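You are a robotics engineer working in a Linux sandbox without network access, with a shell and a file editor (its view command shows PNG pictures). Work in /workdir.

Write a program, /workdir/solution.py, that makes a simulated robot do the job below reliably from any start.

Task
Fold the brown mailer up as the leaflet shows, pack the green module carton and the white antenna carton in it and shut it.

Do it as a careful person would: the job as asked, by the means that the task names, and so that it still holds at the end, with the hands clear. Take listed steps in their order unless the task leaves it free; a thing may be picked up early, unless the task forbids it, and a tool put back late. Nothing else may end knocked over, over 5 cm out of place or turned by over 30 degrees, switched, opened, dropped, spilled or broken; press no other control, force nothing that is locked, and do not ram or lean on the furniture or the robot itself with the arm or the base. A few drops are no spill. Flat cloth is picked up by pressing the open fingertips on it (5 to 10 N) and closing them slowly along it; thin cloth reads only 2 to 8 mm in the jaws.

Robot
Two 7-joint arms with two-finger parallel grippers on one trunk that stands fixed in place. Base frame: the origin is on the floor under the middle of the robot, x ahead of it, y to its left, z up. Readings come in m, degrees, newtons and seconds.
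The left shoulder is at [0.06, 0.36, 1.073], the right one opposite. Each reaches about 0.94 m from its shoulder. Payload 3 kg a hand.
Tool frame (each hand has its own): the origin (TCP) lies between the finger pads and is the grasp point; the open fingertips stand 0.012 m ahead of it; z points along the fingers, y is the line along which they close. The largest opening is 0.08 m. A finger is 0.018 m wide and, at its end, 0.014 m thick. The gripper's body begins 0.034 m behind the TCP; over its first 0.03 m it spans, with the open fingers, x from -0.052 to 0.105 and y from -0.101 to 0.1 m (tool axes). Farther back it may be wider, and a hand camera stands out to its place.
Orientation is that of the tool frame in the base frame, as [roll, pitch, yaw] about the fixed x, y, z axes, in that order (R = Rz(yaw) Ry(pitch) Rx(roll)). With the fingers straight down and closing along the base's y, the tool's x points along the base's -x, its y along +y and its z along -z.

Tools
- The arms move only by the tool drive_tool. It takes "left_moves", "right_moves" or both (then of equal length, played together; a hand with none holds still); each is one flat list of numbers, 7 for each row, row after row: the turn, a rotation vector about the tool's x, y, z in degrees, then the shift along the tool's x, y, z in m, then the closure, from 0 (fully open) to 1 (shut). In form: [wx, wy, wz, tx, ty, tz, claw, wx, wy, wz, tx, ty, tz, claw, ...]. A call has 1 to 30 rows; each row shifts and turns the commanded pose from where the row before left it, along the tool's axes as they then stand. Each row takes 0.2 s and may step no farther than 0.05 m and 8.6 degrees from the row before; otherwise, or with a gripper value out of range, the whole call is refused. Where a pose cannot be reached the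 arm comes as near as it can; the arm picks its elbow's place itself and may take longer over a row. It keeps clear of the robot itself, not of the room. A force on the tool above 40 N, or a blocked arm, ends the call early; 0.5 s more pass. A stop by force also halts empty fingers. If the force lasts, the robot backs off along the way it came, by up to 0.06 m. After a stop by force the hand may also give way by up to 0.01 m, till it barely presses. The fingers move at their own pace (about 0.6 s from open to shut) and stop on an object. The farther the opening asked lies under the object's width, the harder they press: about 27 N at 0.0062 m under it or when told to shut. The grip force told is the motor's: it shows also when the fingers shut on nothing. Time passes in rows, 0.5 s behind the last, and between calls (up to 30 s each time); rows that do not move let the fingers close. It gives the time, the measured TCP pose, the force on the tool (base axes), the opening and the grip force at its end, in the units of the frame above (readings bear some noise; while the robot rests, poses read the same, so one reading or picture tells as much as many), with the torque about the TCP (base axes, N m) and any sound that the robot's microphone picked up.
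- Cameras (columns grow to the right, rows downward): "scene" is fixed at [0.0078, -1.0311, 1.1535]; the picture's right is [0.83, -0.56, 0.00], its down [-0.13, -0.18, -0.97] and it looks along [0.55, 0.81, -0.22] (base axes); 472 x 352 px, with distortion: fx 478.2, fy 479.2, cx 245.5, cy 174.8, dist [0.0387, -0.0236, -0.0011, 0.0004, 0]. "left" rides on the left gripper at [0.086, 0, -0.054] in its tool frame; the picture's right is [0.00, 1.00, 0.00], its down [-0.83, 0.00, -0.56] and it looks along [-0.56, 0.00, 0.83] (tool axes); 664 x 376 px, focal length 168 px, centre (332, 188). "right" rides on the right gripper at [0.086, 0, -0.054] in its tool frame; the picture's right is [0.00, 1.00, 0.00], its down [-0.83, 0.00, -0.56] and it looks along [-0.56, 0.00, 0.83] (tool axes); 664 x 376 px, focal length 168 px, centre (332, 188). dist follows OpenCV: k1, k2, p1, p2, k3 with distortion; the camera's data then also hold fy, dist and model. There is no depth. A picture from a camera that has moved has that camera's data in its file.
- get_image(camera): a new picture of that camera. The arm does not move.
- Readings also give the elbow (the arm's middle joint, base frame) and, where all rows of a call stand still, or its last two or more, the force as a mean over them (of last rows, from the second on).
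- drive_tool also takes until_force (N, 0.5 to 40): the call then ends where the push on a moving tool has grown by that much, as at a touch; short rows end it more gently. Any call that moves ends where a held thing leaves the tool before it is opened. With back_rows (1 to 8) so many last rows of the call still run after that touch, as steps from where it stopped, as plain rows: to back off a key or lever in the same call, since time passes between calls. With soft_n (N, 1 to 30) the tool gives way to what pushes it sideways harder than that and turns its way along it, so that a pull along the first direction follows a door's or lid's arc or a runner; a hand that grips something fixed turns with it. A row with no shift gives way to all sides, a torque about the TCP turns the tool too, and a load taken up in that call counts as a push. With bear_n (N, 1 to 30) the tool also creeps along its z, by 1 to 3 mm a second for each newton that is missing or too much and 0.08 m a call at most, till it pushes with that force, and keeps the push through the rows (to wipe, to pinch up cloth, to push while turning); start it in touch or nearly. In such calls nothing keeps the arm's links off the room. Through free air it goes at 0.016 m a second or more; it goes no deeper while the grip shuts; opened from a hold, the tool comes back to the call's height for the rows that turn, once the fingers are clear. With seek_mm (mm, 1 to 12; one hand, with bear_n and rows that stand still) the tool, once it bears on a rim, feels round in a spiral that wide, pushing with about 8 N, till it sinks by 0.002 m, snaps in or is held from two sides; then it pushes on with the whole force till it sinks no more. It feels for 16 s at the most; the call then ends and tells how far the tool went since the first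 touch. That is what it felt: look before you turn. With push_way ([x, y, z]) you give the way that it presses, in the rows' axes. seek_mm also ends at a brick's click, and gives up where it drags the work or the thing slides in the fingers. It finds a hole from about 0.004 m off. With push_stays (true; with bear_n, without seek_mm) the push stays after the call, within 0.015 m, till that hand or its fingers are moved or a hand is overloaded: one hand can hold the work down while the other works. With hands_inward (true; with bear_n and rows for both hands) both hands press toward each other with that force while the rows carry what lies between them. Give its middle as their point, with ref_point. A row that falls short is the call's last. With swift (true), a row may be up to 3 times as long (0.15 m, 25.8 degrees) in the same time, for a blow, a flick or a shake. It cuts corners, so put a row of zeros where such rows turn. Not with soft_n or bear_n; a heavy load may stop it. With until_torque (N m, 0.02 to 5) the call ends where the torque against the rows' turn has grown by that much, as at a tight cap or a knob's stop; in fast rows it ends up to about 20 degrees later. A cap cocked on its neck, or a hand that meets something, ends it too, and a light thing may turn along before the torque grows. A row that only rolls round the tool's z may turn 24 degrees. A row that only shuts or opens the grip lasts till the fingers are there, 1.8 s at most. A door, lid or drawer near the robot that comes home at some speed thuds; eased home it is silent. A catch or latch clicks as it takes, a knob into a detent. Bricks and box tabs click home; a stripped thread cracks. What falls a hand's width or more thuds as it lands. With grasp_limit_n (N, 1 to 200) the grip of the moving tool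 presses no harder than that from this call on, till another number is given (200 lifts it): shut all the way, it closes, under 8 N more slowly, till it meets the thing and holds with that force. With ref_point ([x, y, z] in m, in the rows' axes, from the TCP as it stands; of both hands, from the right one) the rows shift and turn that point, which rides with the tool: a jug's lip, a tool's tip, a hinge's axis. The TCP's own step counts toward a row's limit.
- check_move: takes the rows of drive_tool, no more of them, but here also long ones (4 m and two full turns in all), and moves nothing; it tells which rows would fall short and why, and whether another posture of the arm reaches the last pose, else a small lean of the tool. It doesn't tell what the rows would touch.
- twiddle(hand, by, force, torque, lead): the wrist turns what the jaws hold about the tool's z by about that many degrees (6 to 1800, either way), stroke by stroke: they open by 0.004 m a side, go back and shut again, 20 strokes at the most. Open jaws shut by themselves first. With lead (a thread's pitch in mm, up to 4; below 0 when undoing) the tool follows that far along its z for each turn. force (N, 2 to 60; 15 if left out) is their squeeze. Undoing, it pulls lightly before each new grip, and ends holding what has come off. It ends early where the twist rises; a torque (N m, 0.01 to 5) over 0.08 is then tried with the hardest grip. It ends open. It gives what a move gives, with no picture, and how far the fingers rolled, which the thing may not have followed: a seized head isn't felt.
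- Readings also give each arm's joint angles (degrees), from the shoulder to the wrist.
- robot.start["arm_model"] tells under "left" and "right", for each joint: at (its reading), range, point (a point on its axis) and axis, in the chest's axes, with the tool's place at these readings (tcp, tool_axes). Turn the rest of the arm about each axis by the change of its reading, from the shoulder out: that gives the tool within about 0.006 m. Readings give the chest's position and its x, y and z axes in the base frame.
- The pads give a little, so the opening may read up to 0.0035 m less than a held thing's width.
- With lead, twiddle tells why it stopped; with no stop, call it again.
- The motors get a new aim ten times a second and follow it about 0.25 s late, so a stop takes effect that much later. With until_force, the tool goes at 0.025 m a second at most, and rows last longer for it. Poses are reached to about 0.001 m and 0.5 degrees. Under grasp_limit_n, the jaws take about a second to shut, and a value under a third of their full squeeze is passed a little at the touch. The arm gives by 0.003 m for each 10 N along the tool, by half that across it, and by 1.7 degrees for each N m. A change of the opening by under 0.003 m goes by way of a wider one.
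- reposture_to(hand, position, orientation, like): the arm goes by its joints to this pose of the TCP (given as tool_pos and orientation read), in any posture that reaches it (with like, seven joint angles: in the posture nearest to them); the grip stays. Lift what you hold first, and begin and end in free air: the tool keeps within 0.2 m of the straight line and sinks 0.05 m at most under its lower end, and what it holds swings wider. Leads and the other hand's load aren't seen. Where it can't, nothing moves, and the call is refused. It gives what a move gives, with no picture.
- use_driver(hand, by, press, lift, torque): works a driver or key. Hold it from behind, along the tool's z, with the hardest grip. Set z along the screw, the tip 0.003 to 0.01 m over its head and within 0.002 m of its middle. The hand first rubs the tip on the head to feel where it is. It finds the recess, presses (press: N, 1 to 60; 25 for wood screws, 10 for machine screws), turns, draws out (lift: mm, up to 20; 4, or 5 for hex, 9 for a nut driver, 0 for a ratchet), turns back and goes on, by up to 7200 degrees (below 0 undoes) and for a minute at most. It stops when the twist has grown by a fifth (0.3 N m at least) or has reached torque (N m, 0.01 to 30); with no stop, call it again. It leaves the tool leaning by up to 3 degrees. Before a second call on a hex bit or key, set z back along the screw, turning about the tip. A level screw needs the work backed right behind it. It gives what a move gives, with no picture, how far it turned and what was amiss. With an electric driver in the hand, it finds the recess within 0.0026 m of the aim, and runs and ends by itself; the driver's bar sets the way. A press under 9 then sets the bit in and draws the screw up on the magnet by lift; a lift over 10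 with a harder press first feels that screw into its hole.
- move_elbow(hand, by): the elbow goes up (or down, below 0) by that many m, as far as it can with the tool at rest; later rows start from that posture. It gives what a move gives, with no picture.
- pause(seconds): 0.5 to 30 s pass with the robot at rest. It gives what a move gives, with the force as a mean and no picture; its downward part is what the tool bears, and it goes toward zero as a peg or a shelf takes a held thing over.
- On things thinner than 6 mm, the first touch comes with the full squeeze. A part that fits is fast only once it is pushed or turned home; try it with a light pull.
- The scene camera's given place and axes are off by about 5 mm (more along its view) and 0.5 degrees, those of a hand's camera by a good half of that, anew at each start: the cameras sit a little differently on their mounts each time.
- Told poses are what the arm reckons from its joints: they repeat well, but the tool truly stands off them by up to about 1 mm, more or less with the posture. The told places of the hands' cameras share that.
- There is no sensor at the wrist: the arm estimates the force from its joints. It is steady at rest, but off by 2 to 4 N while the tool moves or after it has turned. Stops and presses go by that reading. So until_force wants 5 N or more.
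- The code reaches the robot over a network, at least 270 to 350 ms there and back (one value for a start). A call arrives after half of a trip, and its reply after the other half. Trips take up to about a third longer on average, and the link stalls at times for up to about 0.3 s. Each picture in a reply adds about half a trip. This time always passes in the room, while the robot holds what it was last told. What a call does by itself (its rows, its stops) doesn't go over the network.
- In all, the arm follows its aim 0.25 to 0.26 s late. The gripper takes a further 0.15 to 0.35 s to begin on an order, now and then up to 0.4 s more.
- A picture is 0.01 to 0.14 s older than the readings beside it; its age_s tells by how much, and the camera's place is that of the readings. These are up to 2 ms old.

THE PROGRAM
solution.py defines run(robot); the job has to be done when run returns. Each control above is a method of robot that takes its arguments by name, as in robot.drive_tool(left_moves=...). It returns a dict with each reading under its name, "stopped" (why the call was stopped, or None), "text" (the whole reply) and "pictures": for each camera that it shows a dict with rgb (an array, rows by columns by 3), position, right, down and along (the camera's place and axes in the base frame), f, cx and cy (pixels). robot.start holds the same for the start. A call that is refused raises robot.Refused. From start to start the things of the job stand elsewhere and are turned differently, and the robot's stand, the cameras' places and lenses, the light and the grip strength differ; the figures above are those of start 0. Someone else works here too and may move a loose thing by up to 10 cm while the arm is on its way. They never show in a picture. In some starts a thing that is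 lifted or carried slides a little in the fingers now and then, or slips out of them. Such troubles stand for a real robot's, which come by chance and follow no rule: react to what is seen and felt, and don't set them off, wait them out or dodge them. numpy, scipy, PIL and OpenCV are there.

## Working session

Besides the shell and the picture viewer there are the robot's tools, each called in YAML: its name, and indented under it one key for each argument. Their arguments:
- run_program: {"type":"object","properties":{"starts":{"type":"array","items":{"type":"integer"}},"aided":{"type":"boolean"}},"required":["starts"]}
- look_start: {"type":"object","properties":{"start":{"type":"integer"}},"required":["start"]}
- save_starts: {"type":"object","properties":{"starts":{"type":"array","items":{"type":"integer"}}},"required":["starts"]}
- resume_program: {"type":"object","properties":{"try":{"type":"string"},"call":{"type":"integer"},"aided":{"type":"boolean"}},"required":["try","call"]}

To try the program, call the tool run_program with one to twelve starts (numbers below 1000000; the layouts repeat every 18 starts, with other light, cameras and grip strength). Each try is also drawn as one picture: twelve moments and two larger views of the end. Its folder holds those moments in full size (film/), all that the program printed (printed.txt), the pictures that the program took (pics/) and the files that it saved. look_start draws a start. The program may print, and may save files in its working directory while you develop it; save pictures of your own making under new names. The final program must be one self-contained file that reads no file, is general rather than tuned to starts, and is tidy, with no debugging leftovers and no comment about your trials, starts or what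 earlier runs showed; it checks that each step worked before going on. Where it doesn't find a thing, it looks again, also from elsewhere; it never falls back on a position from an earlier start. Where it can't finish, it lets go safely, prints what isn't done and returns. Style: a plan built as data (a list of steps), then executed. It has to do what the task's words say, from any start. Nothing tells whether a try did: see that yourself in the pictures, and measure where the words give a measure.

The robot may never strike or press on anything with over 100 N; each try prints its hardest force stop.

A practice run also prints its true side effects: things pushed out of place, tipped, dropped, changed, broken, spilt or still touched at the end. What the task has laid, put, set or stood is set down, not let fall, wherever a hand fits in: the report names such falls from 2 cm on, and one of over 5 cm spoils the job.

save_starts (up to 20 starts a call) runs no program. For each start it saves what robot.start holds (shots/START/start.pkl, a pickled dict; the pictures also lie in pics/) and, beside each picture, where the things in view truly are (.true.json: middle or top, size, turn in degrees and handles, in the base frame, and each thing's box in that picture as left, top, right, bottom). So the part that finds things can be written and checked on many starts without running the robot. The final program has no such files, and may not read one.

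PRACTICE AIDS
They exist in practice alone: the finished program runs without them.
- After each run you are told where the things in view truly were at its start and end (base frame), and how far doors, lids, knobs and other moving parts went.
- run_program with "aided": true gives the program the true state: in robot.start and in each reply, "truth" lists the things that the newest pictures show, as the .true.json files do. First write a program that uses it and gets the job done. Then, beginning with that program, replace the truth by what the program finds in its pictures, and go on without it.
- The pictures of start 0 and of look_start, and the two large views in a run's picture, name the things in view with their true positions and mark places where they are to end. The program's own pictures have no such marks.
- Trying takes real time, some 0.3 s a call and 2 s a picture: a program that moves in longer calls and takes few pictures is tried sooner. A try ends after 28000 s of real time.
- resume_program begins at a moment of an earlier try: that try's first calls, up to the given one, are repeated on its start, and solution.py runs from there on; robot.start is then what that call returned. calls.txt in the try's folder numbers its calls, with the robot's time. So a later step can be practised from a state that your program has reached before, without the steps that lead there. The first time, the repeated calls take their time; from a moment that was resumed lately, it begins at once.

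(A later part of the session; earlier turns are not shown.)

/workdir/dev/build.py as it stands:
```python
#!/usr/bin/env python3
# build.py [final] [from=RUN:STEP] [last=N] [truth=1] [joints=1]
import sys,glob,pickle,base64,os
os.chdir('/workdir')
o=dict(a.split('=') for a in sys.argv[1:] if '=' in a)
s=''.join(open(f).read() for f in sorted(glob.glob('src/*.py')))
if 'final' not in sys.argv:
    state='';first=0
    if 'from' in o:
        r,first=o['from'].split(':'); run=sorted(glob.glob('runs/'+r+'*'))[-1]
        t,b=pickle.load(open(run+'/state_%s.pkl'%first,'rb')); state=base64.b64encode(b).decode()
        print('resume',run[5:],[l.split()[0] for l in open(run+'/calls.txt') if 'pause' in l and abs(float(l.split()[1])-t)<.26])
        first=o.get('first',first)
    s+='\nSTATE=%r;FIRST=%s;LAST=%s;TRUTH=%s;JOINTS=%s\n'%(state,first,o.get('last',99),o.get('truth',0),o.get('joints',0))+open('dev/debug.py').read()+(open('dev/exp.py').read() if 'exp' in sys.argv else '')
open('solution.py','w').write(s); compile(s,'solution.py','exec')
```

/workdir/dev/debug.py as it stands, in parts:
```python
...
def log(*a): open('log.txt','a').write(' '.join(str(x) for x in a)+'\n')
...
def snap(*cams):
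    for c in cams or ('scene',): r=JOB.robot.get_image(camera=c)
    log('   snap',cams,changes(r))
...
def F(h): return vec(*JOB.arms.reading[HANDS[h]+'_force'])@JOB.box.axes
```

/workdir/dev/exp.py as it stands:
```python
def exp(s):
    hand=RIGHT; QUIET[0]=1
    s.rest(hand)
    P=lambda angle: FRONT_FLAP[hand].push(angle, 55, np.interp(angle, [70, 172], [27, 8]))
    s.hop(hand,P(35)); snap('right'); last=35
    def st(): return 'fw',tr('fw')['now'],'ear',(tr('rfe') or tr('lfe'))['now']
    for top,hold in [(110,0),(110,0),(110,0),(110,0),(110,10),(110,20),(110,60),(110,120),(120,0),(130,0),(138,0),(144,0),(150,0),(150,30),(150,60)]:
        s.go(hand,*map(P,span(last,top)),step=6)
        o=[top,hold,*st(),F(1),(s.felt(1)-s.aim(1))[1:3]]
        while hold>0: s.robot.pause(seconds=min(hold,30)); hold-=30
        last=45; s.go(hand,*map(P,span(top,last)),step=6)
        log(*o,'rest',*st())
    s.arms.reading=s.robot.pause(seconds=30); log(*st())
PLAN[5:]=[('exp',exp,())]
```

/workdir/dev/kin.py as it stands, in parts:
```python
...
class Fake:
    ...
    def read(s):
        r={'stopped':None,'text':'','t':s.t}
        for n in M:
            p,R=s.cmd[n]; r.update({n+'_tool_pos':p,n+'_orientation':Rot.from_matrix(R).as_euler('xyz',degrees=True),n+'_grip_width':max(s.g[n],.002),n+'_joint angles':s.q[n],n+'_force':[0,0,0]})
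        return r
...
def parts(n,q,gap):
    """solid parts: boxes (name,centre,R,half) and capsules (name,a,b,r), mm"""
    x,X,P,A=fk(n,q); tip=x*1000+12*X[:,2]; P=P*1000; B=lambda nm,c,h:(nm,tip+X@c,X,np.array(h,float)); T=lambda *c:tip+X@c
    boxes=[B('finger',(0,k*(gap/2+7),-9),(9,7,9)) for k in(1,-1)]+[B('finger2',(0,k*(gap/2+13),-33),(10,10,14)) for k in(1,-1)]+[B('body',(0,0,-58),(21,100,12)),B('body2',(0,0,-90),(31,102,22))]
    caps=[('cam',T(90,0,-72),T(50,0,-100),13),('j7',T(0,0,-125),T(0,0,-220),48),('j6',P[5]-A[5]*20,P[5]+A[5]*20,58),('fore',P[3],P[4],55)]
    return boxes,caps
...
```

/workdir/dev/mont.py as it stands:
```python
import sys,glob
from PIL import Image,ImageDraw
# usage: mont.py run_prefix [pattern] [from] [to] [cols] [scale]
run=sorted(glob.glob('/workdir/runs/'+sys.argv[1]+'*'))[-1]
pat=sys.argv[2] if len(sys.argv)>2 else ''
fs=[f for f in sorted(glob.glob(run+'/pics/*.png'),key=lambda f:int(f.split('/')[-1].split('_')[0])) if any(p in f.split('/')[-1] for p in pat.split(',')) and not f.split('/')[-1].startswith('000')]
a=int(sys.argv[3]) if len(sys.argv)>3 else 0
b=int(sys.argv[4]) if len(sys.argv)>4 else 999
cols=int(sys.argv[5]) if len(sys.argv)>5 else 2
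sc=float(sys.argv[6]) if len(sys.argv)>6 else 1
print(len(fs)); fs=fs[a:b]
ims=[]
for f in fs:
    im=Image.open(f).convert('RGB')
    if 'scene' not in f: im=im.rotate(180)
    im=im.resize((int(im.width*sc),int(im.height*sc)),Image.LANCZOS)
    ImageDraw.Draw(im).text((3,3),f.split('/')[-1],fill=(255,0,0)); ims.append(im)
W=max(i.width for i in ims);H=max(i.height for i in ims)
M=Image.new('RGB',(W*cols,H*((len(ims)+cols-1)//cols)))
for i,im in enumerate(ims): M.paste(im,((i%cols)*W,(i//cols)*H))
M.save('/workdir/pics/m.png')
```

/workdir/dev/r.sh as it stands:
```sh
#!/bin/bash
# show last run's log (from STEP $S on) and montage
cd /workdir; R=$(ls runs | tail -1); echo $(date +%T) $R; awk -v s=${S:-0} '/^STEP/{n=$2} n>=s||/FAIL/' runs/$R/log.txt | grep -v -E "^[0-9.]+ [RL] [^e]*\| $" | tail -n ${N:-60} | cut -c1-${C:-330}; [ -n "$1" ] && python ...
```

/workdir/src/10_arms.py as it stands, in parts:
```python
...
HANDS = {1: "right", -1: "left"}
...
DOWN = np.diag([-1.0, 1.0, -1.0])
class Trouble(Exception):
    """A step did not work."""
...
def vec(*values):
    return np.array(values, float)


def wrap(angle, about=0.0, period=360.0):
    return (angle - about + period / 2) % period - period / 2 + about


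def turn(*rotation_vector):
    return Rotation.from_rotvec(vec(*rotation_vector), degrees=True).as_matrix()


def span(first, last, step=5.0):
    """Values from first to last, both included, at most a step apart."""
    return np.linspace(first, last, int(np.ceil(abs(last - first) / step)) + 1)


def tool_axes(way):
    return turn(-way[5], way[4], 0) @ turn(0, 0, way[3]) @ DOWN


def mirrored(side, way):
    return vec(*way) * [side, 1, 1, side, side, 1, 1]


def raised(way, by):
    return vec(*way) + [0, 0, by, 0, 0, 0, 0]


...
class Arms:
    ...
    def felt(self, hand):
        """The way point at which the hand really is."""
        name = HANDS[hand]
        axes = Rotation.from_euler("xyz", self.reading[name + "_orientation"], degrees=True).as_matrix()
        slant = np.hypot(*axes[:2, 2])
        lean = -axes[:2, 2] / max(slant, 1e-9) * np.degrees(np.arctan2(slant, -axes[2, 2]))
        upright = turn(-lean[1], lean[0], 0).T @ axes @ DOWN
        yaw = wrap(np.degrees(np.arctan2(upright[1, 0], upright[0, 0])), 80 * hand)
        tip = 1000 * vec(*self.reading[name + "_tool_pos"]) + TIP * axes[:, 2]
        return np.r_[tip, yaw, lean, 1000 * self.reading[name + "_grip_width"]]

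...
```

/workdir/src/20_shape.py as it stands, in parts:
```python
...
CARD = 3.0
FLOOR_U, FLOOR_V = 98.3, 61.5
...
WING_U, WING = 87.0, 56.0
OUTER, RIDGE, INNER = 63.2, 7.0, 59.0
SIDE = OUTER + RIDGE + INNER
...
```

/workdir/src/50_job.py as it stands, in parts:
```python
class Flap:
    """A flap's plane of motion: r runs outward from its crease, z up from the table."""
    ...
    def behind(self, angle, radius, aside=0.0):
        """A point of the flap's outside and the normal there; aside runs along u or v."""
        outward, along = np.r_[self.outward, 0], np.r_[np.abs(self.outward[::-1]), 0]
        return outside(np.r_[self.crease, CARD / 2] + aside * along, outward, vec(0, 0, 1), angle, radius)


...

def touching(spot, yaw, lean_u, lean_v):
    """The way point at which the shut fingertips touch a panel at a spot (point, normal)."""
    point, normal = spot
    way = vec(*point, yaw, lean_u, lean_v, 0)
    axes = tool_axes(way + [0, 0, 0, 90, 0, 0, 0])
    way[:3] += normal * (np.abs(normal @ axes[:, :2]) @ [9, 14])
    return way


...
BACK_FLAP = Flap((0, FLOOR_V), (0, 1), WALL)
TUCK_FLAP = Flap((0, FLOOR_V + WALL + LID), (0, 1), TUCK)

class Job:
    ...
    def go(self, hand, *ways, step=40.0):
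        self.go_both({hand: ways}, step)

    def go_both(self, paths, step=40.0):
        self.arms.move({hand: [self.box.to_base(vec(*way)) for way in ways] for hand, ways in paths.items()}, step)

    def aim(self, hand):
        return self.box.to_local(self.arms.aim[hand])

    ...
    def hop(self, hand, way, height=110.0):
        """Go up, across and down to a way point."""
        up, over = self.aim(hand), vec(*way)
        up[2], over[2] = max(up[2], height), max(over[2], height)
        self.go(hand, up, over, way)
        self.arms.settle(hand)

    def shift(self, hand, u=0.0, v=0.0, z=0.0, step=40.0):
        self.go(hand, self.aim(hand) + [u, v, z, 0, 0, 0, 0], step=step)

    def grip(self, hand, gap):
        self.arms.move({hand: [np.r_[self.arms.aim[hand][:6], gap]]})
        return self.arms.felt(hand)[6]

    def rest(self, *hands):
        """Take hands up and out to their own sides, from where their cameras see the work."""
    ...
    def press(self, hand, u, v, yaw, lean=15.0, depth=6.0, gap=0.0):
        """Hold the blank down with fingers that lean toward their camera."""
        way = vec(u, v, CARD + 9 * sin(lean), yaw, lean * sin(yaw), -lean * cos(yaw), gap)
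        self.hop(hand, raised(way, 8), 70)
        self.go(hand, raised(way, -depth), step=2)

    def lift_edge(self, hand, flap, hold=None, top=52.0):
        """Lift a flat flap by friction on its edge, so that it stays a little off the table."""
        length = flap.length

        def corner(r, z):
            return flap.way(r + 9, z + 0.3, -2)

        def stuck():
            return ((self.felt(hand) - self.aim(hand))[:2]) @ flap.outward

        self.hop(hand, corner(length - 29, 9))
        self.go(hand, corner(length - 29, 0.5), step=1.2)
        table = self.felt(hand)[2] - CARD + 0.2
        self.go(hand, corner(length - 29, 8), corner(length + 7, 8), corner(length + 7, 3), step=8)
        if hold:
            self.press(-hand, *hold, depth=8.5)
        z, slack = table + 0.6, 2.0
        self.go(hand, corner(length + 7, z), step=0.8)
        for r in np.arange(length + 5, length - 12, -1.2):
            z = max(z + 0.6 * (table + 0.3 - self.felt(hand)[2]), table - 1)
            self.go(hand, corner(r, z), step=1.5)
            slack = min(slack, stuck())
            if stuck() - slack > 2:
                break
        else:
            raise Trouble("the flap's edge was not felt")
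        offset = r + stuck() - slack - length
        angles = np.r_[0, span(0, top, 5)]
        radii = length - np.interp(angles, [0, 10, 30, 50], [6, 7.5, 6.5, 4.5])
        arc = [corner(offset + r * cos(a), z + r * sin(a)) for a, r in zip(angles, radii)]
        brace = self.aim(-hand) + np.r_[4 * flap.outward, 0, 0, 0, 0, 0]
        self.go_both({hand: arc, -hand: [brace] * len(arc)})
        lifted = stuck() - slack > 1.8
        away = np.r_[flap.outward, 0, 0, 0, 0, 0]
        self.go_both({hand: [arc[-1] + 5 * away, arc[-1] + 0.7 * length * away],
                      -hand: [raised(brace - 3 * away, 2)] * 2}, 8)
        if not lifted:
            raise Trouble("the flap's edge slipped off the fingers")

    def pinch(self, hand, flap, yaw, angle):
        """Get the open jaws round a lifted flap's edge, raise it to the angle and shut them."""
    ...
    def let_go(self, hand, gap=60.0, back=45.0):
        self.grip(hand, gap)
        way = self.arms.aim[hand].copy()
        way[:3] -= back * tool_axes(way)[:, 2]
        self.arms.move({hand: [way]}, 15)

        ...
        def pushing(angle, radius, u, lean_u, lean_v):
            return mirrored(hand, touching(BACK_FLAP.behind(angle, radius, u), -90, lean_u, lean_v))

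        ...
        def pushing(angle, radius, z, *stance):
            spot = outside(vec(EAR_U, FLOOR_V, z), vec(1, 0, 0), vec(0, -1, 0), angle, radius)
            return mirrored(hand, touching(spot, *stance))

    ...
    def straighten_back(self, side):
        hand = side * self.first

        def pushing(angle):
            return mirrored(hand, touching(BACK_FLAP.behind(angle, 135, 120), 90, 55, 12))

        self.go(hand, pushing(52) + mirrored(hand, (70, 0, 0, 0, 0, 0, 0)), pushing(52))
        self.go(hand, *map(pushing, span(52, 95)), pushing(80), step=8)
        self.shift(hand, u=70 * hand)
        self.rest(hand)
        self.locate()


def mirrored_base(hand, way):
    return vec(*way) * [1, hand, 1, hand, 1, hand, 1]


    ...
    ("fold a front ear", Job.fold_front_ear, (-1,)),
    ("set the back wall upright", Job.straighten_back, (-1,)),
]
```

```bash
cd /workdir && dev/r.sh "g" -3 999 2
```

```text
03:13:47 046_start0
STEP 8 fold a front ear (1,) 273.8
277.8 R 114 -109 9 0 18 0 0 [20, 23, 24, 147, 94, 4, -52] | G=(665,307,749,-151,0) W=(760,-343,749,175,0) box=(474,-2,742,0,0) fw=92 lbe=-23 lfe=-27 low=-2 rbe=100 rfe=-27
284.6 R 88 -16 24 0 0 4 0 [52, 26, -16, 136, 23, 24, 17] | bw=76 low=0 rfe=130
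287.2 R 52 -54 24 0 0 4 0 err [1.6 1.9 1.2] [57, 25, -14, 138, 23, 22, 23] | fw=73 low=-3 rfe=172
292.4 R 128 -21 30 0 0 4 0 [49, 22, -16, 141, 22, 22, 13] | fw=76 low=-1 rfe=97
298.3 reposture 1 [ 0.1  0.1  0.4  0.   0.1 -0.2] [2, 6, 0, 135, 31, 42, -112]
   pose [473.8  -2.1 740. ] -0.1 G=(665,307,749,-151,0) W=(760,-343,749,175,0) box=(474,-2,742,0,0) bw=76 fw=76 l=-1 lbe=-22 lfe=-27 liw=1 low=-1 rlw=-1
STEP 9 change hands (1,) 300.9
305.3 L -302 86 170 -90 -20 0 80 err [1.1 0.7 1.2] [14, 6, -12, 135, 33, 42, -113] | 
310.3 R 190 0 -2 90 22 0 66 err [-0.   0.1  7.7] [6, 26, 16, 141, 66, 15, -134] | 
STEP 10 fold a back ear (-1,) 311.6
321.6 L -123 19 31 -10 -3 0 0 [56, 27, -23, 136, 39, 21, -11] | bw=81 lbe=81
327.0 L -49 54 30 0 4 -10 0 [73, 38, -34, 126, 31, 20, 17] | bw=68 fw=79 lbe=172
332.4 L -138 23 30 0 0 0 0 [61, 28, -29, 136, 36, 23, 1] | lbe=96
339.8 reposture -1 [ 0.2  0.9  0.   0.  -0.1 -0.2] [4, 6, -1, 136, 31, 42, -112]
   pose [473.8  -2.1 740. ] 0.1 G=(665,307,749,-151,0) W=(760,-343,749,175,0) box=(474,-2,741,0,0) bw=69 fw=79 l=-1 llw=-1 rbe=100 rfe=97 rlw=-1
STEP 11 fold a front ear (-1,) 342.4
353.2 L -88 -16 24 0 0 4 0 [52, 26, -16, 136, 24, 24, 16] | fw=91 lfe=128
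355.8 L -52 -54 24 0 0 4 0 err [-1.4 -0.2  0.7] [57, 25, -14, 138, 24, 22, 22] | fw=64 lfe=172
361.0 L -128 -21 30 0 0 4 0 [49, 22, -16, 141, 23, 22, 13] | fw=74 lfe=97
367.1 reposture -1 [-0.3  0.1  0.  -0.  -0.3  0. ] [2, 6, 0, 136, 31, 41, -112]
   pose [473.8  -2.1 740. ] 0.1 G=(665,307,749,-151,0) W=(760,-343,749,175,0) box=(474,-2,741,0,0) bw=69 fw=74 l=-1 llw=-1 rbe=100 rfe=97 rlw=-1
STEP 12 set the back wall upright (-1,) 369.7
377.5 L -120 101 132 -90 -55 12 0 [-3, 27, 14, 120, 63, 59, -127] | bw=92 l=2 llw=1
   pose [474.2  -2.1 740. ] -0.1 G=(665,307,749,-151,0) W=(760,-343,749,175,0) box=(474,-2,741,0,0) bw=92 fw=74 l=2 llw=1 rbe=100 rfe=97 rlw=-1
STEP 13 end () 383.6
12
```

```bash
cd /workdir && python3 - <<'EOF'
s=open('src/50_job.py').read()
s=s.replace("span(52, 95)), pushing(80)","span(52, 89)), pushing(75)")
s=s.replace("TUCK_FLAP = ","SIDE_FLAP = {side: Flap((FLOOR_U * side, -33), (side, 0), SIDE + TAB) for side in HANDS}\nTUCK_FLAP = ")
s=s.replace("def lift_edge(self, hand, flap, hold=None, top=52.0):","def lift_edge(self, hand, flap, hold=None, firm=1.0, top=52.0):")
s=s.replace("radii = length - np.interp(","radii = length - firm * np.interp(")
s=s.replace('''        brace = self.aim(-hand) + np.r_[4 * flap.outward, 0, 0, 0, 0, 0]
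        self.go_both({hand: arc, -hand: [brace] * len(arc)})
        lifted = stuck() - slack > 1.8
        away = np.r_[flap.outward, 0, 0, 0, 0, 0]
        self.go_both({hand: [arc[-1] + 5 * away, arc[-1] + 0.7 * length * away],
                      -hand: [raised(brace - 3 * away, 2)] * 2}, 8)
''','''        away = np.r_[flap.outward, 0, 0, 0, 0, 0]
        brace = self.aim(-hand) + 4 * away * bool(hold)
        self.go_both({hand: arc, -hand: [brace] * len(arc)})
        lifted = stuck() - slack > 1.8 * firm
        self.go_both({hand: [arc[-1] + 5 * away, arc[-1] + 0.7 * length * away],
                      -hand: [brace + raised(-3 * away, 2) * bool(hold)] * 2}, 8)
''')
s=s.replace('''

def mirrored_base''','''
    def hold_front(self, hand):
        """Pinch the front wall upright and bear down on it."""
        way = mirrored(hand, (50, -FLOOR_V, 45, 90, 30, 0, 30))
        self.hop(hand, way + [0, -8, 0, 0, 0, 0, 30])
        self.go(hand, way, step=4)
        if not 1.0 < self.grip(hand, 0) < 5.0:
            raise Trouble("the front wall is not in the jaws")
        self.shift(hand, z=-4, step=2)

    def lift_side(self, side):
        hand = side * self.first
        self.shift(hand, z=15, step=6)
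        self.rest(hand)
        self.hold_front(-hand)
        self.lift_edge(hand, SIDE_FLAP[hand], firm=0.45)

    def roll_side(self, side):
        hand = side * self.first

        def raising(angle):
            return touching(Flap((FLOOR_U, 0), (1, 0), SIDE).behind(angle, 116), 0, np.interp(angle, [60, 90], [27, 12]), 0)

        def straddling(pad_u, z, clear=1.5):
            gap = FLOOR_U + CARD / 2 + clear - pad_u
            return vec(pad_u + gap / 2, 0, z, 0, 0, 0, gap)

        self.hop(hand, mirrored(hand, raising(9) + [25, 0, 0, 0, 0, 0, 0]))
        self.go(hand, *[mirrored(hand, raising(angle)) for angle in span(9, 90)], step=12)
        snap()
        for way in [(90, 0, 108, 0, 5, 0, 0), (74, 0, 96, 0, 0, 0, 0), straddling(52, 92, 6), straddling(50, 66, 6), straddling(52, 50, 4), straddling(59, 38), straddling(70, 28), straddling(80, 24), straddling(88, 24, 0)]:
            self.go(hand, mirrored(hand, way), step=5)
            log(F(hand),F(-hand))
        snap()
        self.grip(hand, 0)
        self.let_go(hand, 30, 60)
        self.rest(hand)
        self.let_go(-hand, 30)
        self.rest(-hand)
        self.locate()


def mirrored_base''')
s=s.replace('''Job.straighten_back, (-1,)),
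''','''Job.straighten_back, (-1,)),
    ("lift a side wall", Job.lift_side, (1,)),
    ("roll a side wall", Job.roll_side, (1,)),
    ("lift a side wall", Job.lift_side, (-1,)),
    ("roll a side wall", Job.roll_side, (-1,)),
''')
open('src/50_job.py','w').write(s)
s=open('src/20_shape.py').read()
s=s.replace("OUTER, RIDGE, INNER = 63.2, 7.0, 59.0","OUTER, RIDGE, INNER, TAB = 63.1, 6.8, 59.3, 3.0")
open('src/20_shape.py','w').write(s)
EOF
python3 dev/build.py from=046:12
```

```text
resume 046_start0 ['141']
```

resume_program:
  try: "046_start0"
  call: 141
  aided: true

```text
start 0: the program ran to its end; ended at 553 s after 120 calls; force stops 0; side effects: trial box front is still touched; picture: runs/047_start0/film.png
truly, at the start (base frame, m): brown mailer middle [0.443, 0.05, 0.741], turned -77.0 degrees; green module carton middle [0.665, 0.307, 0.749], turned -151.0 degrees; brown mailer inside top [0.447, 0.051, 0.743], turned -77.0 degrees; white antenna carton middle [0.76, -0.343, 0.749], turned 175.0 degrees; brown mailer left lid wing middle [0.597, 0.201, 0.741], turned to 0.0 degrees (shut 90.0, open 0.0); brown mailer left back ear middle [0.503, 0.19, 0.741], turned to 0.0 degrees (shut 90.0, open 0.0); green test plug middle [0.609, -0.61, 0.746], turned 90.0 degrees; green test plug middle [0.609, -0.57, 0.746], turned 90.0 degrees; brown mailer lid middle [0.622, 0.093, 0.741], turned to -0.0 degrees (shut 90.0, open 0.0); brown mailer back wall middle [0.533, 0.072, 0.741], turned to -0.0 degrees (shut 90.0, open 0.0); brown mailer left outer wall middle [0.413, 0.176, 0.741], turned to 0.0 degrees (shut 90.0, open 0.0); yellow test plug middle [0.609, -0.55, 0.746], turned 90.0 degrees; brown mailer left wall top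 middle [0.404, 0.21, 0.741], turned to 0.0 degrees (shut 90.0, open 0.0); brown mailer left inner wall middle [0.396, 0.244, 0.741], turned to 0.0 degrees (shut 90.0, open 0.0); brown mailer tuck flap middle [0.708, 0.113, 0.741], turned to -0.0 degrees (shut 90.0, open 0.0); yellow test plug middle [0.609, -0.51, 0.746], turned 90.0 degrees
truly, at the end (base frame, m): brown mailer middle [0.474, -0.001, 0.742], turned -91.0 degrees; white antenna carton middle [0.76, -0.343, 0.749], turned 175.0 degrees; brown mailer left front ear middle [0.441, 0.091, 0.772], turned to 97.0 degrees (shut 90.0, open 0.0); brown mailer front wall middle [0.412, 0.0, 0.773], turned to 90.1 degrees (shut 90.0, open 0.0); brown mailer left back ear middle [0.511, 0.09, 0.773], turned to 96.1 degrees (shut 90.0, open 0.0); brown mailer left outer wall middle [0.476, 0.129, 0.742], turned to 0.0 degrees (shut 90.0, open 0.0); brown mailer back wall middle [0.537, -0.003, 0.773], turned to 87.1 degrees (shut 90.0, open 0.0); brown mailer right inner wall middle [0.47, -0.201, 0.742], turned to -0.8 degrees (shut 90.0, open 0.0); brown mailer right front ear middle [0.438, -0.092, 0.772], turned to 96.8 degrees (shut 90.0, open 0.0); brown mailer lid middle [0.542, -0.003, 0.864], turned to -0.3 degrees (shut 90.0, open 0.0); brown mailer left lid wing middle [0.544, 0.108, 0.865], turned to 0.5 degrees (shut 90.0, open 0.0); brown mailer right wall top middle [0.471, -0.166, 0.742], turned to -0.8 degrees (shut 90.0, open 0.0); brown mailer left inner wall middle [0.478, 0.198, 0.742], turned to 0.3 degrees (shut 90.0, open 0.0); brown mailer right back ear middle [0.508, -0.092, 0.773], turned to 99.7 degrees (shut 90.0, open 0.0); brown mailer right outer wall middle [0.471, -0.131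, 0.742], turned to 0.8 degrees (shut 90.0, open 0.0); brown mailer right lid wing middle [0.54, -0.113, 0.865], turned to -1.1 degrees (shut 90.0, open 0.0)
truly, parts that move: brown mailer left lid wing turns from 90 (shut) to 0 (open) degrees: 0 at the start, -1.4 to 0.5 on the way, 0.5 at the end; brown mailer left back ear turns from 90 (shut) to 0 (open) degrees: 0 at the start, -22.7 to 172 on the way, 96.1 at the end; brown mailer lid turns from 90 (shut) to 0 (open) degrees: -0 at the start, -0.7 to -0 on the way, -0.3 at the end; brown mailer back wall turns from 90 (shut) to 0 (open) degrees: -0 at the start, -0 to 88.7 on the way, 87.1 at the end; brown mailer left outer wall turns from 90 (shut) to 0 (open) degrees: 0 at the start, -2.6 to 0 on the way, 0 at the end; brown mailer left wall top turns from 90 (shut) to 0 (open) degrees: 0 at the start, -0.4 to 0.6 on the way, 0.2 at the end; brown mailer left inner wall turns from 90 (shut) to 0 (open) degrees: 0 at the start, 0 to 1.4 on the way, 0.3 at the end; brown mailer tuck flap turns from 90 (shut) to 0 (open) degrees: -0 at the start, -0 to -0 on the way, -0 at the end
```

```bash
cd /workdir && dev/r.sh "g" -4 999 2
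```

```text
03:25:11 047_start0
STEP 12 set the back wall upright (-1,) 372.3
374.5 L -120 159 97 -90 -55 12 0 | G=(665,307,749,-151,0) W=(760,-343,749,175,0) box=(474,-2,742,0,0) bw=69 lbe=96 rbe=100 rfe=97
379.7 L -120 112 128 -90 -55 12 0 | bw=89
383.1 L -302 87 170 -90 -20 0 80 | fw=74
   pose [474.2  -2.1 740. ] -0.1 G=(665,307,749,-151,0) W=(760,-343,749,175,0) box=(474,-2,741,0,0) bw=89 fw=74 rbe=100 rfe=97 rlw=-1
STEP 13 lift a side wall (1,) 385.8
392.4 L -50 -70 45 -90 -30 0 60 | lfe=97
393.6 L -50 -61 45 -90 -30 0 30 | fw=78
395.0 L -50 -61 45 -90 -30 0 0 w2.9 | fw=90
396.2 L -50 -61 41 -90 -30 0 0 err [-0.5  0.4  4.7] w2.9 | 
401.2 R 210 -33 1 90 -2 0 0 err [0.5 0.3 2.6] | 
410.0 R 240 -33 1 90 -2 0 0 err [ 1.3 -0.   0.1] | 
411.0 R 239 -33 1 90 -2 0 0 err [ 2.5  0.1 -0.1] | 
412.0 R 237 -33 1 90 -2 0 0 err [ 3.6 -0.1 -0.2] | 
415.4 R 188 -33 103 90 -2 0 0 L -50 -61 41 -90 -30 0 0 err [-0.9  0.6  4.6] w2.9 | 
418.6 R 281 -33 103 90 -2 0 0 L -50 -61 41 -90 -30 0 0 err [-0.9  0.6  4.6] w2.9 | 
FAIL Trouble("the flap's edge slipped off the fingers") [[18, 22, 23, 140, 89, 15, -138], [5, 0, 6, 158, -5, 22, -74]]
   snap ('left', 'right', 'scene') 
424.8 L -50 -61 41 -90 -30 0 20 err [-1.   0.6  4.5] | 
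428.6 L -302 85 170 -90 -20 0 80 err [-1.1  0.2  1.3] R 298 86 170 90 20 0 80 | 
   pose [474.2  -2.  740. ] -0.2 G=(665,307,749,-151,0) W=(760,-343,749,175,0) box=(474,-2,741,0,0) lbe=96 rbe=100 riw=-1 rlw=-1 row=1 rwt=-1
439.9 L -50 -61 41 -90 -30 0 0 err [-0.6 -0.4  4.5] w2.9 | 
444.5 R 210 -33 1 90 -2 0 0 err [ 0.5 -0.1  2.5] | 
453.4 R 240 -33 1 90 -2 0 0 err [ 1.5 -0.1 -0.3] | 
454.4 R 238 -33 1 90 -2 0 0 err [ 2.6 -0.2 -0.4] | 
457.8 R 188 -33 104 90 -2 0 0 L -50 -61 41 -90 -30 0 0 err [-0.5 -0.2  3.8] w2.9 | 
461.0 R 281 -33 104 90 -2 0 0 err [ 1.3 -0.5 -0.4] L -50 -61 41 -90 -30 0 0 err [-0.5 -0.2  3.8] w2.9 | 
FAIL Trouble("the flap's edge slipped off the fingers") [[17, 22, 24, 140, 90, 14, -139], [7, 0, 4, 158, -5, 22, -74]]
   snap ('left', 'right', 'scene') 
465.4 R 279 -33 149 90 -2 0 20 err [ 1.3 -0.4 -0.3] | 
467.0 L -50 -61 41 -90 -30 0 20 err [-0.6 -0.3  3.8] | 
471.5 L -302 85 170 -90 -20 0 80 R 298 87 170 90 20 0 80 err [ 1.6 -1.  -1.1] | 
   pose [474.  -2. 740.] -0.5 G=(665,307,749,-151,0) W=(760,-343,749,175,0) box=(474,-2,741,0,0) lbe=96 rbe=100 riw=-1 rlw=-1 row=1 rwt=-1
474.3 R 297 88 185 90 20 0 80 err [ 1.6 -1.2 -1. ] | 
484.1 L -50 -61 41 -90 -30 0 0 err [0.  0.4 4.8] w2.9 | 
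489.2 R 210 -33 1 90 -2 0 0 err [ 1.1 -0.4  2.6] | 
498.0 R 240 -33 1 90 -2 0 0 err [ 1.3  0.3 -0.8] | 
499.0 R 239 -33 2 90 -2 0 0 err [ 2.4  0.1 -0.9] | 
500.0 R 237 -33 2 90 -2 0 0 err [ 3.6  0.1 -1. ] | 
503.4 R 188 -33 104 90 -2 0 0 L -50 -61 41 -90 -30 0 0 err [-0.5  0.6  4.7] w2.9 | 
506.7 R 281 -33 104 90 -2 0 0 err [ 0.9  0.2 -1.2] L -50 -61 41 -90 -30 0 0 err [-0.4  0.6  4.7] w2.9 | 
FAIL Trouble("the flap's edge slipped off the fingers") [[16, 22, 25, 140, 88, 14, -138], [10, 0, 2, 158, -6, 22, -73]]
   snap ('left', 'right', 'scene') 
511.1 R 279 -33 149 90 -2 0 20 err [ 1.4  0.1 -1.4] | 
512.9 L -50 -61 41 -90 -30 0 20 err [-0.5  0.6  4.6] | bw=87
517.7 L -303 84 170 -90 -20 0 80 R 297 88 170 90 20 0 80 err [ 0.7  0.1 -1.5] | 
   pose [474.2  -1.8 740. ] -0.9 G=(665,307,749,-151,0) W=(760,-343,749,175,0) box=(474,-2,741,-1,0) lbe=96 rbe=100 rlw=-1
520.4 R 297 90 185 91 20 0 80 err [ 1.   0.1 -1.4] | 
521.6 R 297 90 170 91 20 0 80 err [ 0.7  0.2 -1.8] | 
529.7 L -50 -62 41 -90 -30 0 0 err [-0.  -0.   4.5] w2.9 | 
533.1 R 210 -33 9 90 -2 0 0 err [ 2.5  0.2 -1.3] | 
535.3 R 210 -33 1 90 -2 0 0 err [ 0.5 -0.3  2.5] | 
544.3 R 240 -33 1 90 -2 0 0 err [1.5 0.1 0. ] | 
545.3 R 239 -33 1 90 -2 0 0 err [2.4 0.  0.2] | 
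548.7 R 189 -33 103 90 -2 0 0 L -50 -62 41 -90 -30 0 0 err [-0.6  0.1  4.4] w2.9 | 
551.9 R 282 -33 103 90 -2 0 0 L -50 -62 41 -90 -30 0 0 err [-0.5  0.1  4.4] w2.9 | 
FAIL Trouble("the flap's edge slipped off the fingers") [[15, 22, 26, 140, 87, 14, -138], [12, 0, 0, 159, -5, 22, -73]]
   snap ('left', 'right', 'scene') 
24
```

```bash
cd /workdir && python3 - <<'EOF'
s=open('src/50_job.py').read()
s=s.replace("SIDE_FLAP = {side: Flap((FLOOR_U * side, -33), (side, 0), SIDE + TAB) for side in HANDS}\n","SIDE_FLAP = Flap((FLOOR_U, 0), (1, 0), SIDE)\n")
s=s.replace("def lift_edge(self, hand, flap, hold=None, firm=1.0, top=52.0):","def lift_edge(self, hand, flap, hold, top=52.0):")
s=s.replace("radii = length - firm * np.interp(","radii = length - np.interp(")
s=s.replace(" * bool(hold)","").replace("1.8 * firm","1.8").replace('''        if hold:
            self.press(-hand, *hold, depth=8.5)''','''        self.press(-hand, *hold, depth=8.5)''')
a=s.index("    def hold_front"); b=s.index("        def straddling")
s=s[:a]+'''    def hold_front(self, side):
        """Pinch the front wall, which sets it upright."""
        hand = side * self.first
        way = mirrored(hand, (50, -FLOOR_V, 45, 90, 30, 0, 30))
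        self.hop(hand, way + [0, -8, 0, 0, 0, 0, 30])
        self.go(hand, way, step=4)
        if not 1.0 < self.grip(hand, 0) < 5.0:
            raise Trouble("the front wall is not in the jaws")

    def roll_side(self, side):
        hand = side * self.first
        self.rest(hand)
        self.hold_front(-side)
        held, rear = self.aim(-hand), vec(0, FLOOR_V, 0)

        def tilted(angle):
            return np.r_[rear + turn(-angle, 0, 0) @ (held[:3] - rear), stance(turn(-angle, 0, 0) @ box_axes(held)), 0]

        def raising(angle):
            lean = np.interp(angle, [15, 30, 60, 90], [22, 28, 28, 12])
            spot = SIDE_FLAP.behind(angle, np.interp(angle, [8, 40], [123, 114]), -6)
            return mirrored(hand, touching(spot, 0, lean, 0))

'''+s[b:]
s=s.replace('''        self.hop(hand, mirrored(hand, raising(9) + [25, 0, 0, 0, 0, 0, 0]))
        self.go(hand, *[mirrored(hand, raising(angle)) for angle in span(9, 90)], step=12)
''','''        self.hop(hand, raising(8) + mirrored(hand, (20, 0, 0, 0, 0, 0, 0)))
        self.go(-hand, *map(tilted, span(0, 25)), step=8)
        self.go(hand, raising(8), step=4)
        self.go(-hand, *map(tilted, span(25, 3)), step=8)
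        self.go(-hand, held, raised(held, -5), step=2)
        for a,b in ((8,25),(25,50),(50,90)): self.go(hand, *map(raising, span(a, b)), step=12)
''')
s=s.replace('''    ("lift a side wall", Job.lift_side, (1,)),
''','').replace('''    ("lift a side wall", Job.lift_side, (-1,)),
''','')
s=s.replace("axes = tool_axes(way + [0, 0, 0, 90, 0, 0, 0])","axes = box_axes(way)")
s=s.replace('''def touching(''','''def box_axes(way):
    """The tool's axes at a way point of the box frame."""
    return tool_axes(way + [0, 0, 0, 90, 0, 0, 0])


def stance(axes):
    """The yaw and leans of the box frame's way point that has these axes."""
    return angles_of(axes) - [90, 0, 0]


def touching(''')
open('src/50_job.py','w').write(s)
s=open('src/10_arms.py').read()
a=s.index("        slant = "); b=s.index("        tip = 1000")
s=s[:a]+"        yaw, *lean = angles_of(axes)\n"+s[b:]
s=s.replace("np.r_[tip, yaw, lean, 1000","np.r_[tip, wrap(yaw, 80 * hand), lean, 1000")
s=s.replace('''def mirrored(''','''def angles_of(axes):
    slant = np.hypot(*axes[:2, 2])
    lean = -axes[:2, 2] / max(slant, 1e-9) * np.degrees(np.arctan2(slant, -axes[2, 2]))
    upright = turn(-lean[1], lean[0], 0).T @ axes @ DOWN
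    return np.r_[np.degrees(np.arctan2(upright[1, 0], upright[0, 0])), lean]


def mirrored(''')
open('src/10_arms.py','w').write(s)
EOF
python3 dev/build.py from=047:13
```

```text
resume 047_start0 ['151']
```

resume_program:
  try: "047_start0"
  call: 151
  aided: true

```text
start 0: the program ran to its end; ended at 513 s after 70 calls; force stops 0; side effects: none; picture: runs/048_start0/film.png
truly, at the start (base frame, m): brown mailer middle [0.443, 0.05, 0.741], turned -77.0 degrees; green module carton middle [0.665, 0.307, 0.749], turned -151.0 degrees; brown mailer inside top [0.447, 0.051, 0.743], turned -77.0 degrees; white antenna carton middle [0.76, -0.343, 0.749], turned 175.0 degrees; brown mailer left lid wing middle [0.597, 0.201, 0.741], turned to 0.0 degrees (shut 90.0, open 0.0); brown mailer left back ear middle [0.503, 0.19, 0.741], turned to 0.0 degrees (shut 90.0, open 0.0); green test plug middle [0.609, -0.61, 0.746], turned 90.0 degrees; green test plug middle [0.609, -0.57, 0.746], turned 90.0 degrees; brown mailer lid middle [0.622, 0.093, 0.741], turned to -0.0 degrees (shut 90.0, open 0.0); brown mailer back wall middle [0.533, 0.072, 0.741], turned to -0.0 degrees (shut 90.0, open 0.0); brown mailer left outer wall middle [0.413, 0.176, 0.741], turned to 0.0 degrees (shut 90.0, open 0.0); yellow test plug middle [0.609, -0.55, 0.746], turned 90.0 degrees; brown mailer left wall top middle [0.404, 0.21, 0.741], turned to 0.0 degrees (shut 90.0, open 0.0); brown mailer left inner wall middle [0.396, 0.244, 0.741], turned to 0.0 degrees (shut 90.0, open 0.0); brown mailer tuck flap middle [0.708, 0.113, 0.741], turned to -0.0 degrees (shut 90.0, open 0.0); yellow test plug middle [0.609, -0.51, 0.746], turned 90.0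 degrees
truly, at the end (base frame, m): brown mailer middle [0.479, -0.001, 0.741], turned -90.0 degrees; green module carton middle [0.665, 0.307, 0.749], turned -151.0 degrees; white antenna carton middle [0.76, -0.343, 0.749], turned 175.0 degrees; brown mailer right lid wing middle [0.557, -0.112, 0.864], turned to -1.2 degrees (shut 90.0, open 0.0); brown mailer left lid wing middle [0.557, 0.109, 0.864], turned to 0.5 degrees (shut 90.0, open 0.0); brown mailer right wall top middle [0.478, -0.144, 0.79], turned to 42.4 degrees (shut 90.0, open 0.0); brown mailer left wall top middle [0.479, 0.137, 0.794], turned to 37.2 degrees (shut 90.0, open 0.0); brown mailer right inner wall middle [0.478, -0.118, 0.81], turned to 59.8 degrees (shut 90.0, open 0.0); red test plug middle [0.609, -0.45, 0.746], turned 90.0 degrees; brown mailer left inner wall middle [0.479, 0.109, 0.811], turned to 65.1 degrees (shut 90.0, open 0.0); brown mailer right outer wall middle [0.478, -0.122, 0.764], turned to 45.1 degrees (shut 90.0, open 0.0); brown mailer left outer wall middle [0.479, 0.117, 0.766], turned to 51.0 degrees (shut 90.0, open 0.0); brown mailer right back ear middle [0.516, -0.097, 0.775], turned to 88.2 degrees (shut 90.0, open 0.0); brown mailer left back ear middle [0.517, 0.094, 0.775], turned to 88.0 degrees (shut 90.0, open 0.0); red test plug middle [0.609, -0.49, 0.746], turned 90.0 degrees; blue test plug middle [0.609, 0.505, 0.746], turned 90.0 degrees
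truly, parts that move: brown mailer left lid wing turns from 90 (shut) to 0 (open) degrees: 0 at the start, -1.4 to 0.5 on the way, 0.5 at the end; brown mailer left back ear turns from 90 (shut) to 0 (open) degrees: 0 at the start, 0 to 96.3 on the way, 88 at the end; brown mailer lid turns from 90 (shut) to 0 (open) degrees: -0 at the start, -0.7 to -0 on the way, -0.5 at the end; brown mailer back wall turns from 90 (shut) to 0 (open) degrees: -0 at the start, -0 to 88.7 on the way, 78.7 at the end; brown mailer left outer wall turns from 90 (shut) to 0 (open) degrees: 0 at the start, 0 to 90.6 on the way, 51 at the end; brown mailer left wall top turns from 90 (shut) to 0 (open) degrees: 0 at the start, -0.5 to 71.9 on the way, 37.2 at the end; brown mailer left inner wall turns from 90 (shut) to 0 (open) degrees: 0 at the start, -0.3 to 118 on the way, 65.1 at the end; brown mailer tuck flap turns from 90 (shut) to 0 (open) degrees: -0 at the start, -0 to -0 on the way, -0 at the end
```

```bash
cd /workdir && dev/r.sh "g" -4 999 2
```

```text
03:34:21 048_start0
421.2 R 74 0 96 0 0 0 0 err [-1.1  0.9  1.2] | riw=14 rwt=35
[2.4 0.1 1.8] [-9.2  2.8 11.5]
422.4 R 79 0 92 0 0 0 54 err [-1.3  0.2  1.4] | riw=12 rwt=53
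[0.4 1.9 1.3] [-9.2  2.9 10. ]
425.4 R 78 0 66 0 0 0 56 err [-1.4  0.2  1.8] | riw=16 row=87 rwt=77
[-0.   0.9  3.7] [-7.7  2.3 10. ]
427.0 R 78 0 50 0 0 0 52 err [-2.   0.8  2.5] | riw=62 row=89 rwt=53
[-0.   2.6  3.6] [-7.1  2.   9.8]
428.4 R 80 0 38 0 0 0 42 err [-1.2  0.   1.2] | rbe=89 riw=66 row=87 rwt=70
[-2.  -0.4  2.3] [-7.3  1.  11.2]
429.8 R 86 0 28 0 0 0 31 err [-0.7  0.6  1.4] | bw=83 rfe=92 riw=78 row=89 rwt=77
[ 0.1 -0.5  2.7] [-6.4  2.5 10.5]
431.0 R 91 0 24 0 0 0 21 err [-1.4  0.3  1.8] | rfe=90 riw=90
[-1.8 -0.8  1.4] [-4.6  2.9  9.3]
432.5 R 94 0 24 0 0 0 12 err [-2.8 -0.4  1.6] w13.4 | box=(477,0,741,0,0) riw=102 rwt=72
[-3.7 -2.3 -0.2] [-1.9  3.3  8.9]
   snap () 
434.7 R 94 0 24 0 0 0 0 err [-0.2 -0.1  1.3] w9.0 | riw=112 rwt=68
436.1 R 94 0 24 0 0 0 30 err [-1.4  0.7  0.8] | riw=98 rwt=66
437.7 R 94 0 84 0 0 0 30 | riw=60 row=51 rwt=43
441.5 R 298 86 170 90 20 0 80 err [-1.2 -0.1  1.4] | 
443.3 L -50 -61 40 -90 -30 0 30 err [-1.5  1.4  4.2] | 
   pose [476.   -0.8 740. ] 0.0 G=(665,307,749,-151,0) W=(760,-343,749,175,0) box=(476,-1,741,0,0) lbe=96 rbe=88 riw=60 rlw=-1 row=51 rwt=43
STEP 14 roll a side wall (-1,) 450.5
456.1 R 50 -70 45 90 30 0 60 | riw=64 row=48 rwt=45
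465.9 R 50 -31 93 83 31 23 0 w2.9 | box=(483,0,767,0,25) bw=80
467.9 L -221 -6 10 0 -22 0 0 err [-8.6  1.6  2.8] | box=(487,-10,769,2,21) fw=92 liw=5 low=4 lwt=4 riw=70 row=46 rwt=48
470.9 R 50 -59 51 89 30 3 0 err [2.9 2.1 1.8] w2.9 | box=(480,-8,747,-1,3) liw=16 lwt=18
473.1 R 50 -62 40 90 30 0 0 err [4.7 2.9 5.2] w2.9 | box=(480,-7,741,-1,0) fw=90 low=0 riw=65 rwt=46
474.9 L -211 -6 40 0 -26 0 0 | low=14
476.9 L -183 -6 79 0 -28 0 0 | liw=12 low=37 lwt=15
479.5 L -113 -6 116 0 -12 0 0 | liw=9 low=78 lwt=12
   snap () 
482.0 L -90 0 108 0 -5 0 0 | box=(480,-5,741,-1,0) low=91 lwt=14
[-1.4 -0.5 -1.7] [12.   2.9 17.2]
483.6 L -74 0 96 0 0 0 0 err [-0.   0.6  2. ] | liw=17 lwt=31
[-2.6  0.3 -0.1] [12.   2.2 15.3]
484.8 L -79 0 92 0 0 0 54 err [0.2 0.2 1.5] | lwt=49
[-0.6  0.1  0.1] [12.2  2.2 15.9]
487.6 L -78 0 66 0 0 0 56 err [0.5 0.1 1.8] | lbe=93 liw=22 low=87 lwt=72
[ 1.3 -0.6  0.9] [12.8  2.9 14.8]
489.7 L -78 0 50 0 0 0 52 err [0.6 0.2 1.8] | liw=57 lwt=60
[ 0.3 -1.   0.7] [10.8  3.3 12.2]
491.1 L -80 0 38 0 0 0 42 err [0.6 0.2 2.4] | lbe=89 liw=70 lwt=64
[ 0.3 -0.2  1. ] [10.1  4.8 14.4]
492.6 L -86 0 28 0 0 0 31 err [1.4 0.3 2.3] | lfe=93 liw=91 low=89 lwt=61
[1.1 1.5 2.1] [10.4  5.3 13.2]
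493.8 L -91 0 24 0 0 0 21 err [2.7 0.1 3.4] | box=(479,-3,741,-1,0) lfe=91 liw=103
[ 4.4 -0.6  2.2] [ 9.   3.3 14.7]
495.3 L -94 0 24 0 0 0 12 err [ 1.7 -0.3  1.2] w13.2 | liw=113
[ 3.1 -1.2 -1.3] [10.2  3.8 14.7]
   snap () 
497.6 L -94 0 24 0 0 0 0 w8.8 | liw=118
499.0 L -94 0 24 0 0 0 30 err [0.3 0.6 1.4] | liw=106 lwt=59
500.6 L -94 0 84 0 0 0 30 | liw=65 low=51 lwt=37
504.4 L -301 84 170 -90 -20 0 80 | box=(479,-1,742,0,0)
506.3 R 50 -62 40 90 30 0 30 err [0.6 2.  4.9] | 
507.7 R 72 -62 79 90 30 0 30 | riw=60 rwt=42
   pose [478.8  -1.2 740. ] -0.2 G=(665,307,749,-151,0) W=(760,-343,749,175,0) box=(479,-1,741,0,0) lbe=88 liw=65 low=51 lwt=37 rbe=88 riw=60 rlw=-1 row=45 rwt=42
STEP 15 end () 512.7
10
```

```bash
cd /workdir && head -22 runs/048*/log.txt | cut -c1-200; ls runs/048*/pics | grep png
```

```text
STEP 13 roll a side wall (1,) 388.4
390.7 R 298 86 170 90 20 0 80 | G=(665,307,749,-151,0) W=(760,-343,749,175,0) box=(474,-2,741,0,0) lbe=96 rbe=100
393.7 L -50 -70 45 -90 -30 0 60 | bw=89 fw=74 lfe=97 rfe=97
394.9 L -50 -61 45 -90 -30 0 30 | fw=78
396.5 L -50 -61 45 -90 -30 0 0 w2.9 | fw=90
400.5 R 241 -6 10 0 22 0 0 | bw=87
403.5 L -50 -31 93 -83 -31 23 0 w2.9 | box=(481,-2,768,0,25) bw=81
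405.6 R 221 -6 10 0 22 0 0 err [7.2 0.9 2.8] | box=(485,7,770,-2,20) fw=92 riw=5 row=4 rwt=4
408.6 L -50 -59 51 -89 -30 3 0 err [-3.7  2.6  2.4] w2.9 | box=(478,5,747,1,3) riw=12 rwt=12
410.8 L -50 -61 40 -90 -30 0 0 err [-5.8  2.1  4.3] w2.9 | box=(477,5,742,1,0) fw=90 row=0
412.6 R 211 -6 40 0 26 0 0 | riw=14 row=12 rwt=16
414.6 R 183 -6 79 0 28 0 0 | riw=9 row=38 rwt=13
417.2 R 113 -6 115 0 12 0 0 | riw=6 row=80 rwt=10
   snap () box=(477,3,742,1,0)
419.6 R 90 0 108 0 5 0 0 | riw=8 row=91 rwt=13
[ 3.  -0.6  0. ] [-8.8  2.7 11.1]
421.2 R 74 0 96 0 0 0 0 err [-1.1  0.9  1.2] | riw=14 rwt=35
[2.4 0.1 1.8] [-9.2  2.8 11.5]
422.4 R 79 0 92 0 0 0 54 err [-1.3  0.2  1.4] | riw=12 rwt=53
[0.4 1.9 1.3] [-9.2  2.9 10. ]
425.4 R 78 0 66 0 0 0 56 err [-1.4  0.2  1.8] | riw=16 row=87 rwt=77
[-0.   0.9  3.7] [-7.7  2.3 10. ]
215_scene.png
225_scene.png
233_left.png
234_right.png
235_scene.png
250_scene.png
260_scene.png
268_left.png
269_right.png
270_scene.png
```

View /workdir/pics/m.png

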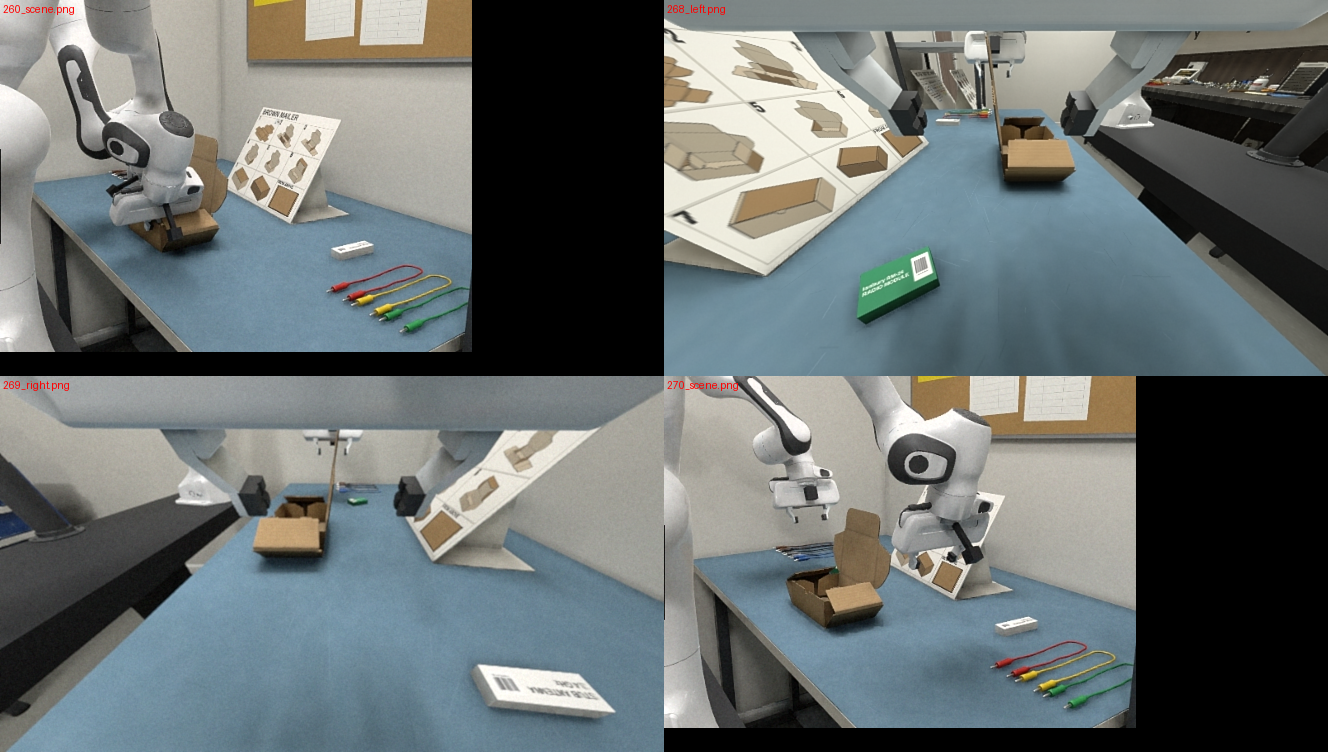

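```bash
cd /workdir && python3 - <<'EOF'
s=open('src/50_job.py').read()
s=s.replace('''            lean = np.interp(angle, [15, 30, 60, 90], [22, 28, 28, 12])
            spot = SIDE_FLAP.behind(angle, np.interp(angle, [8, 40], [123, 114]), -6)
            return mirrored(hand, touching(spot, 0, lean, 0))
''','''            lean = np.interp(angle, [4, 20, 50, 90], [24, 38, 38, 12])
            spot = SIDE_FLAP.behind(angle, np.interp(angle, [4, 40], [124, 114]), -4)
            return mirrored(hand, touching(spot, np.interp(angle, [35, 70], [90, 0]), lean, 0))
''')
s=s.replace("raising(8)","raising(4)").replace("((8,25),(25,50)","((4,25),(25,50)")
s=s.replace('''        self.grip(hand, 0)
        self.let_go(hand, 30, 60)''','''        self.grip(hand, 0)
        for i in range(4): self.shift(hand, z=-2.5, step=1); log(F(hand))
        self.let_go(hand, 30, 70)''')
s=s.replace("            log(F(hand),F(-hand))\n","")
open('src/50_job.py','w').write(s)
s=open('dev/kin.py').read()
s=s.replace("(0,k*(gap/2+13),-33),(10,10,14))","(0,k*(gap/2+16),-35),(10,14,12))")
open('dev/kin.py','w').write(s)
EOF
python3 dev/build.py from=047:13
```

```text
resume 047_start0 ['151']
```

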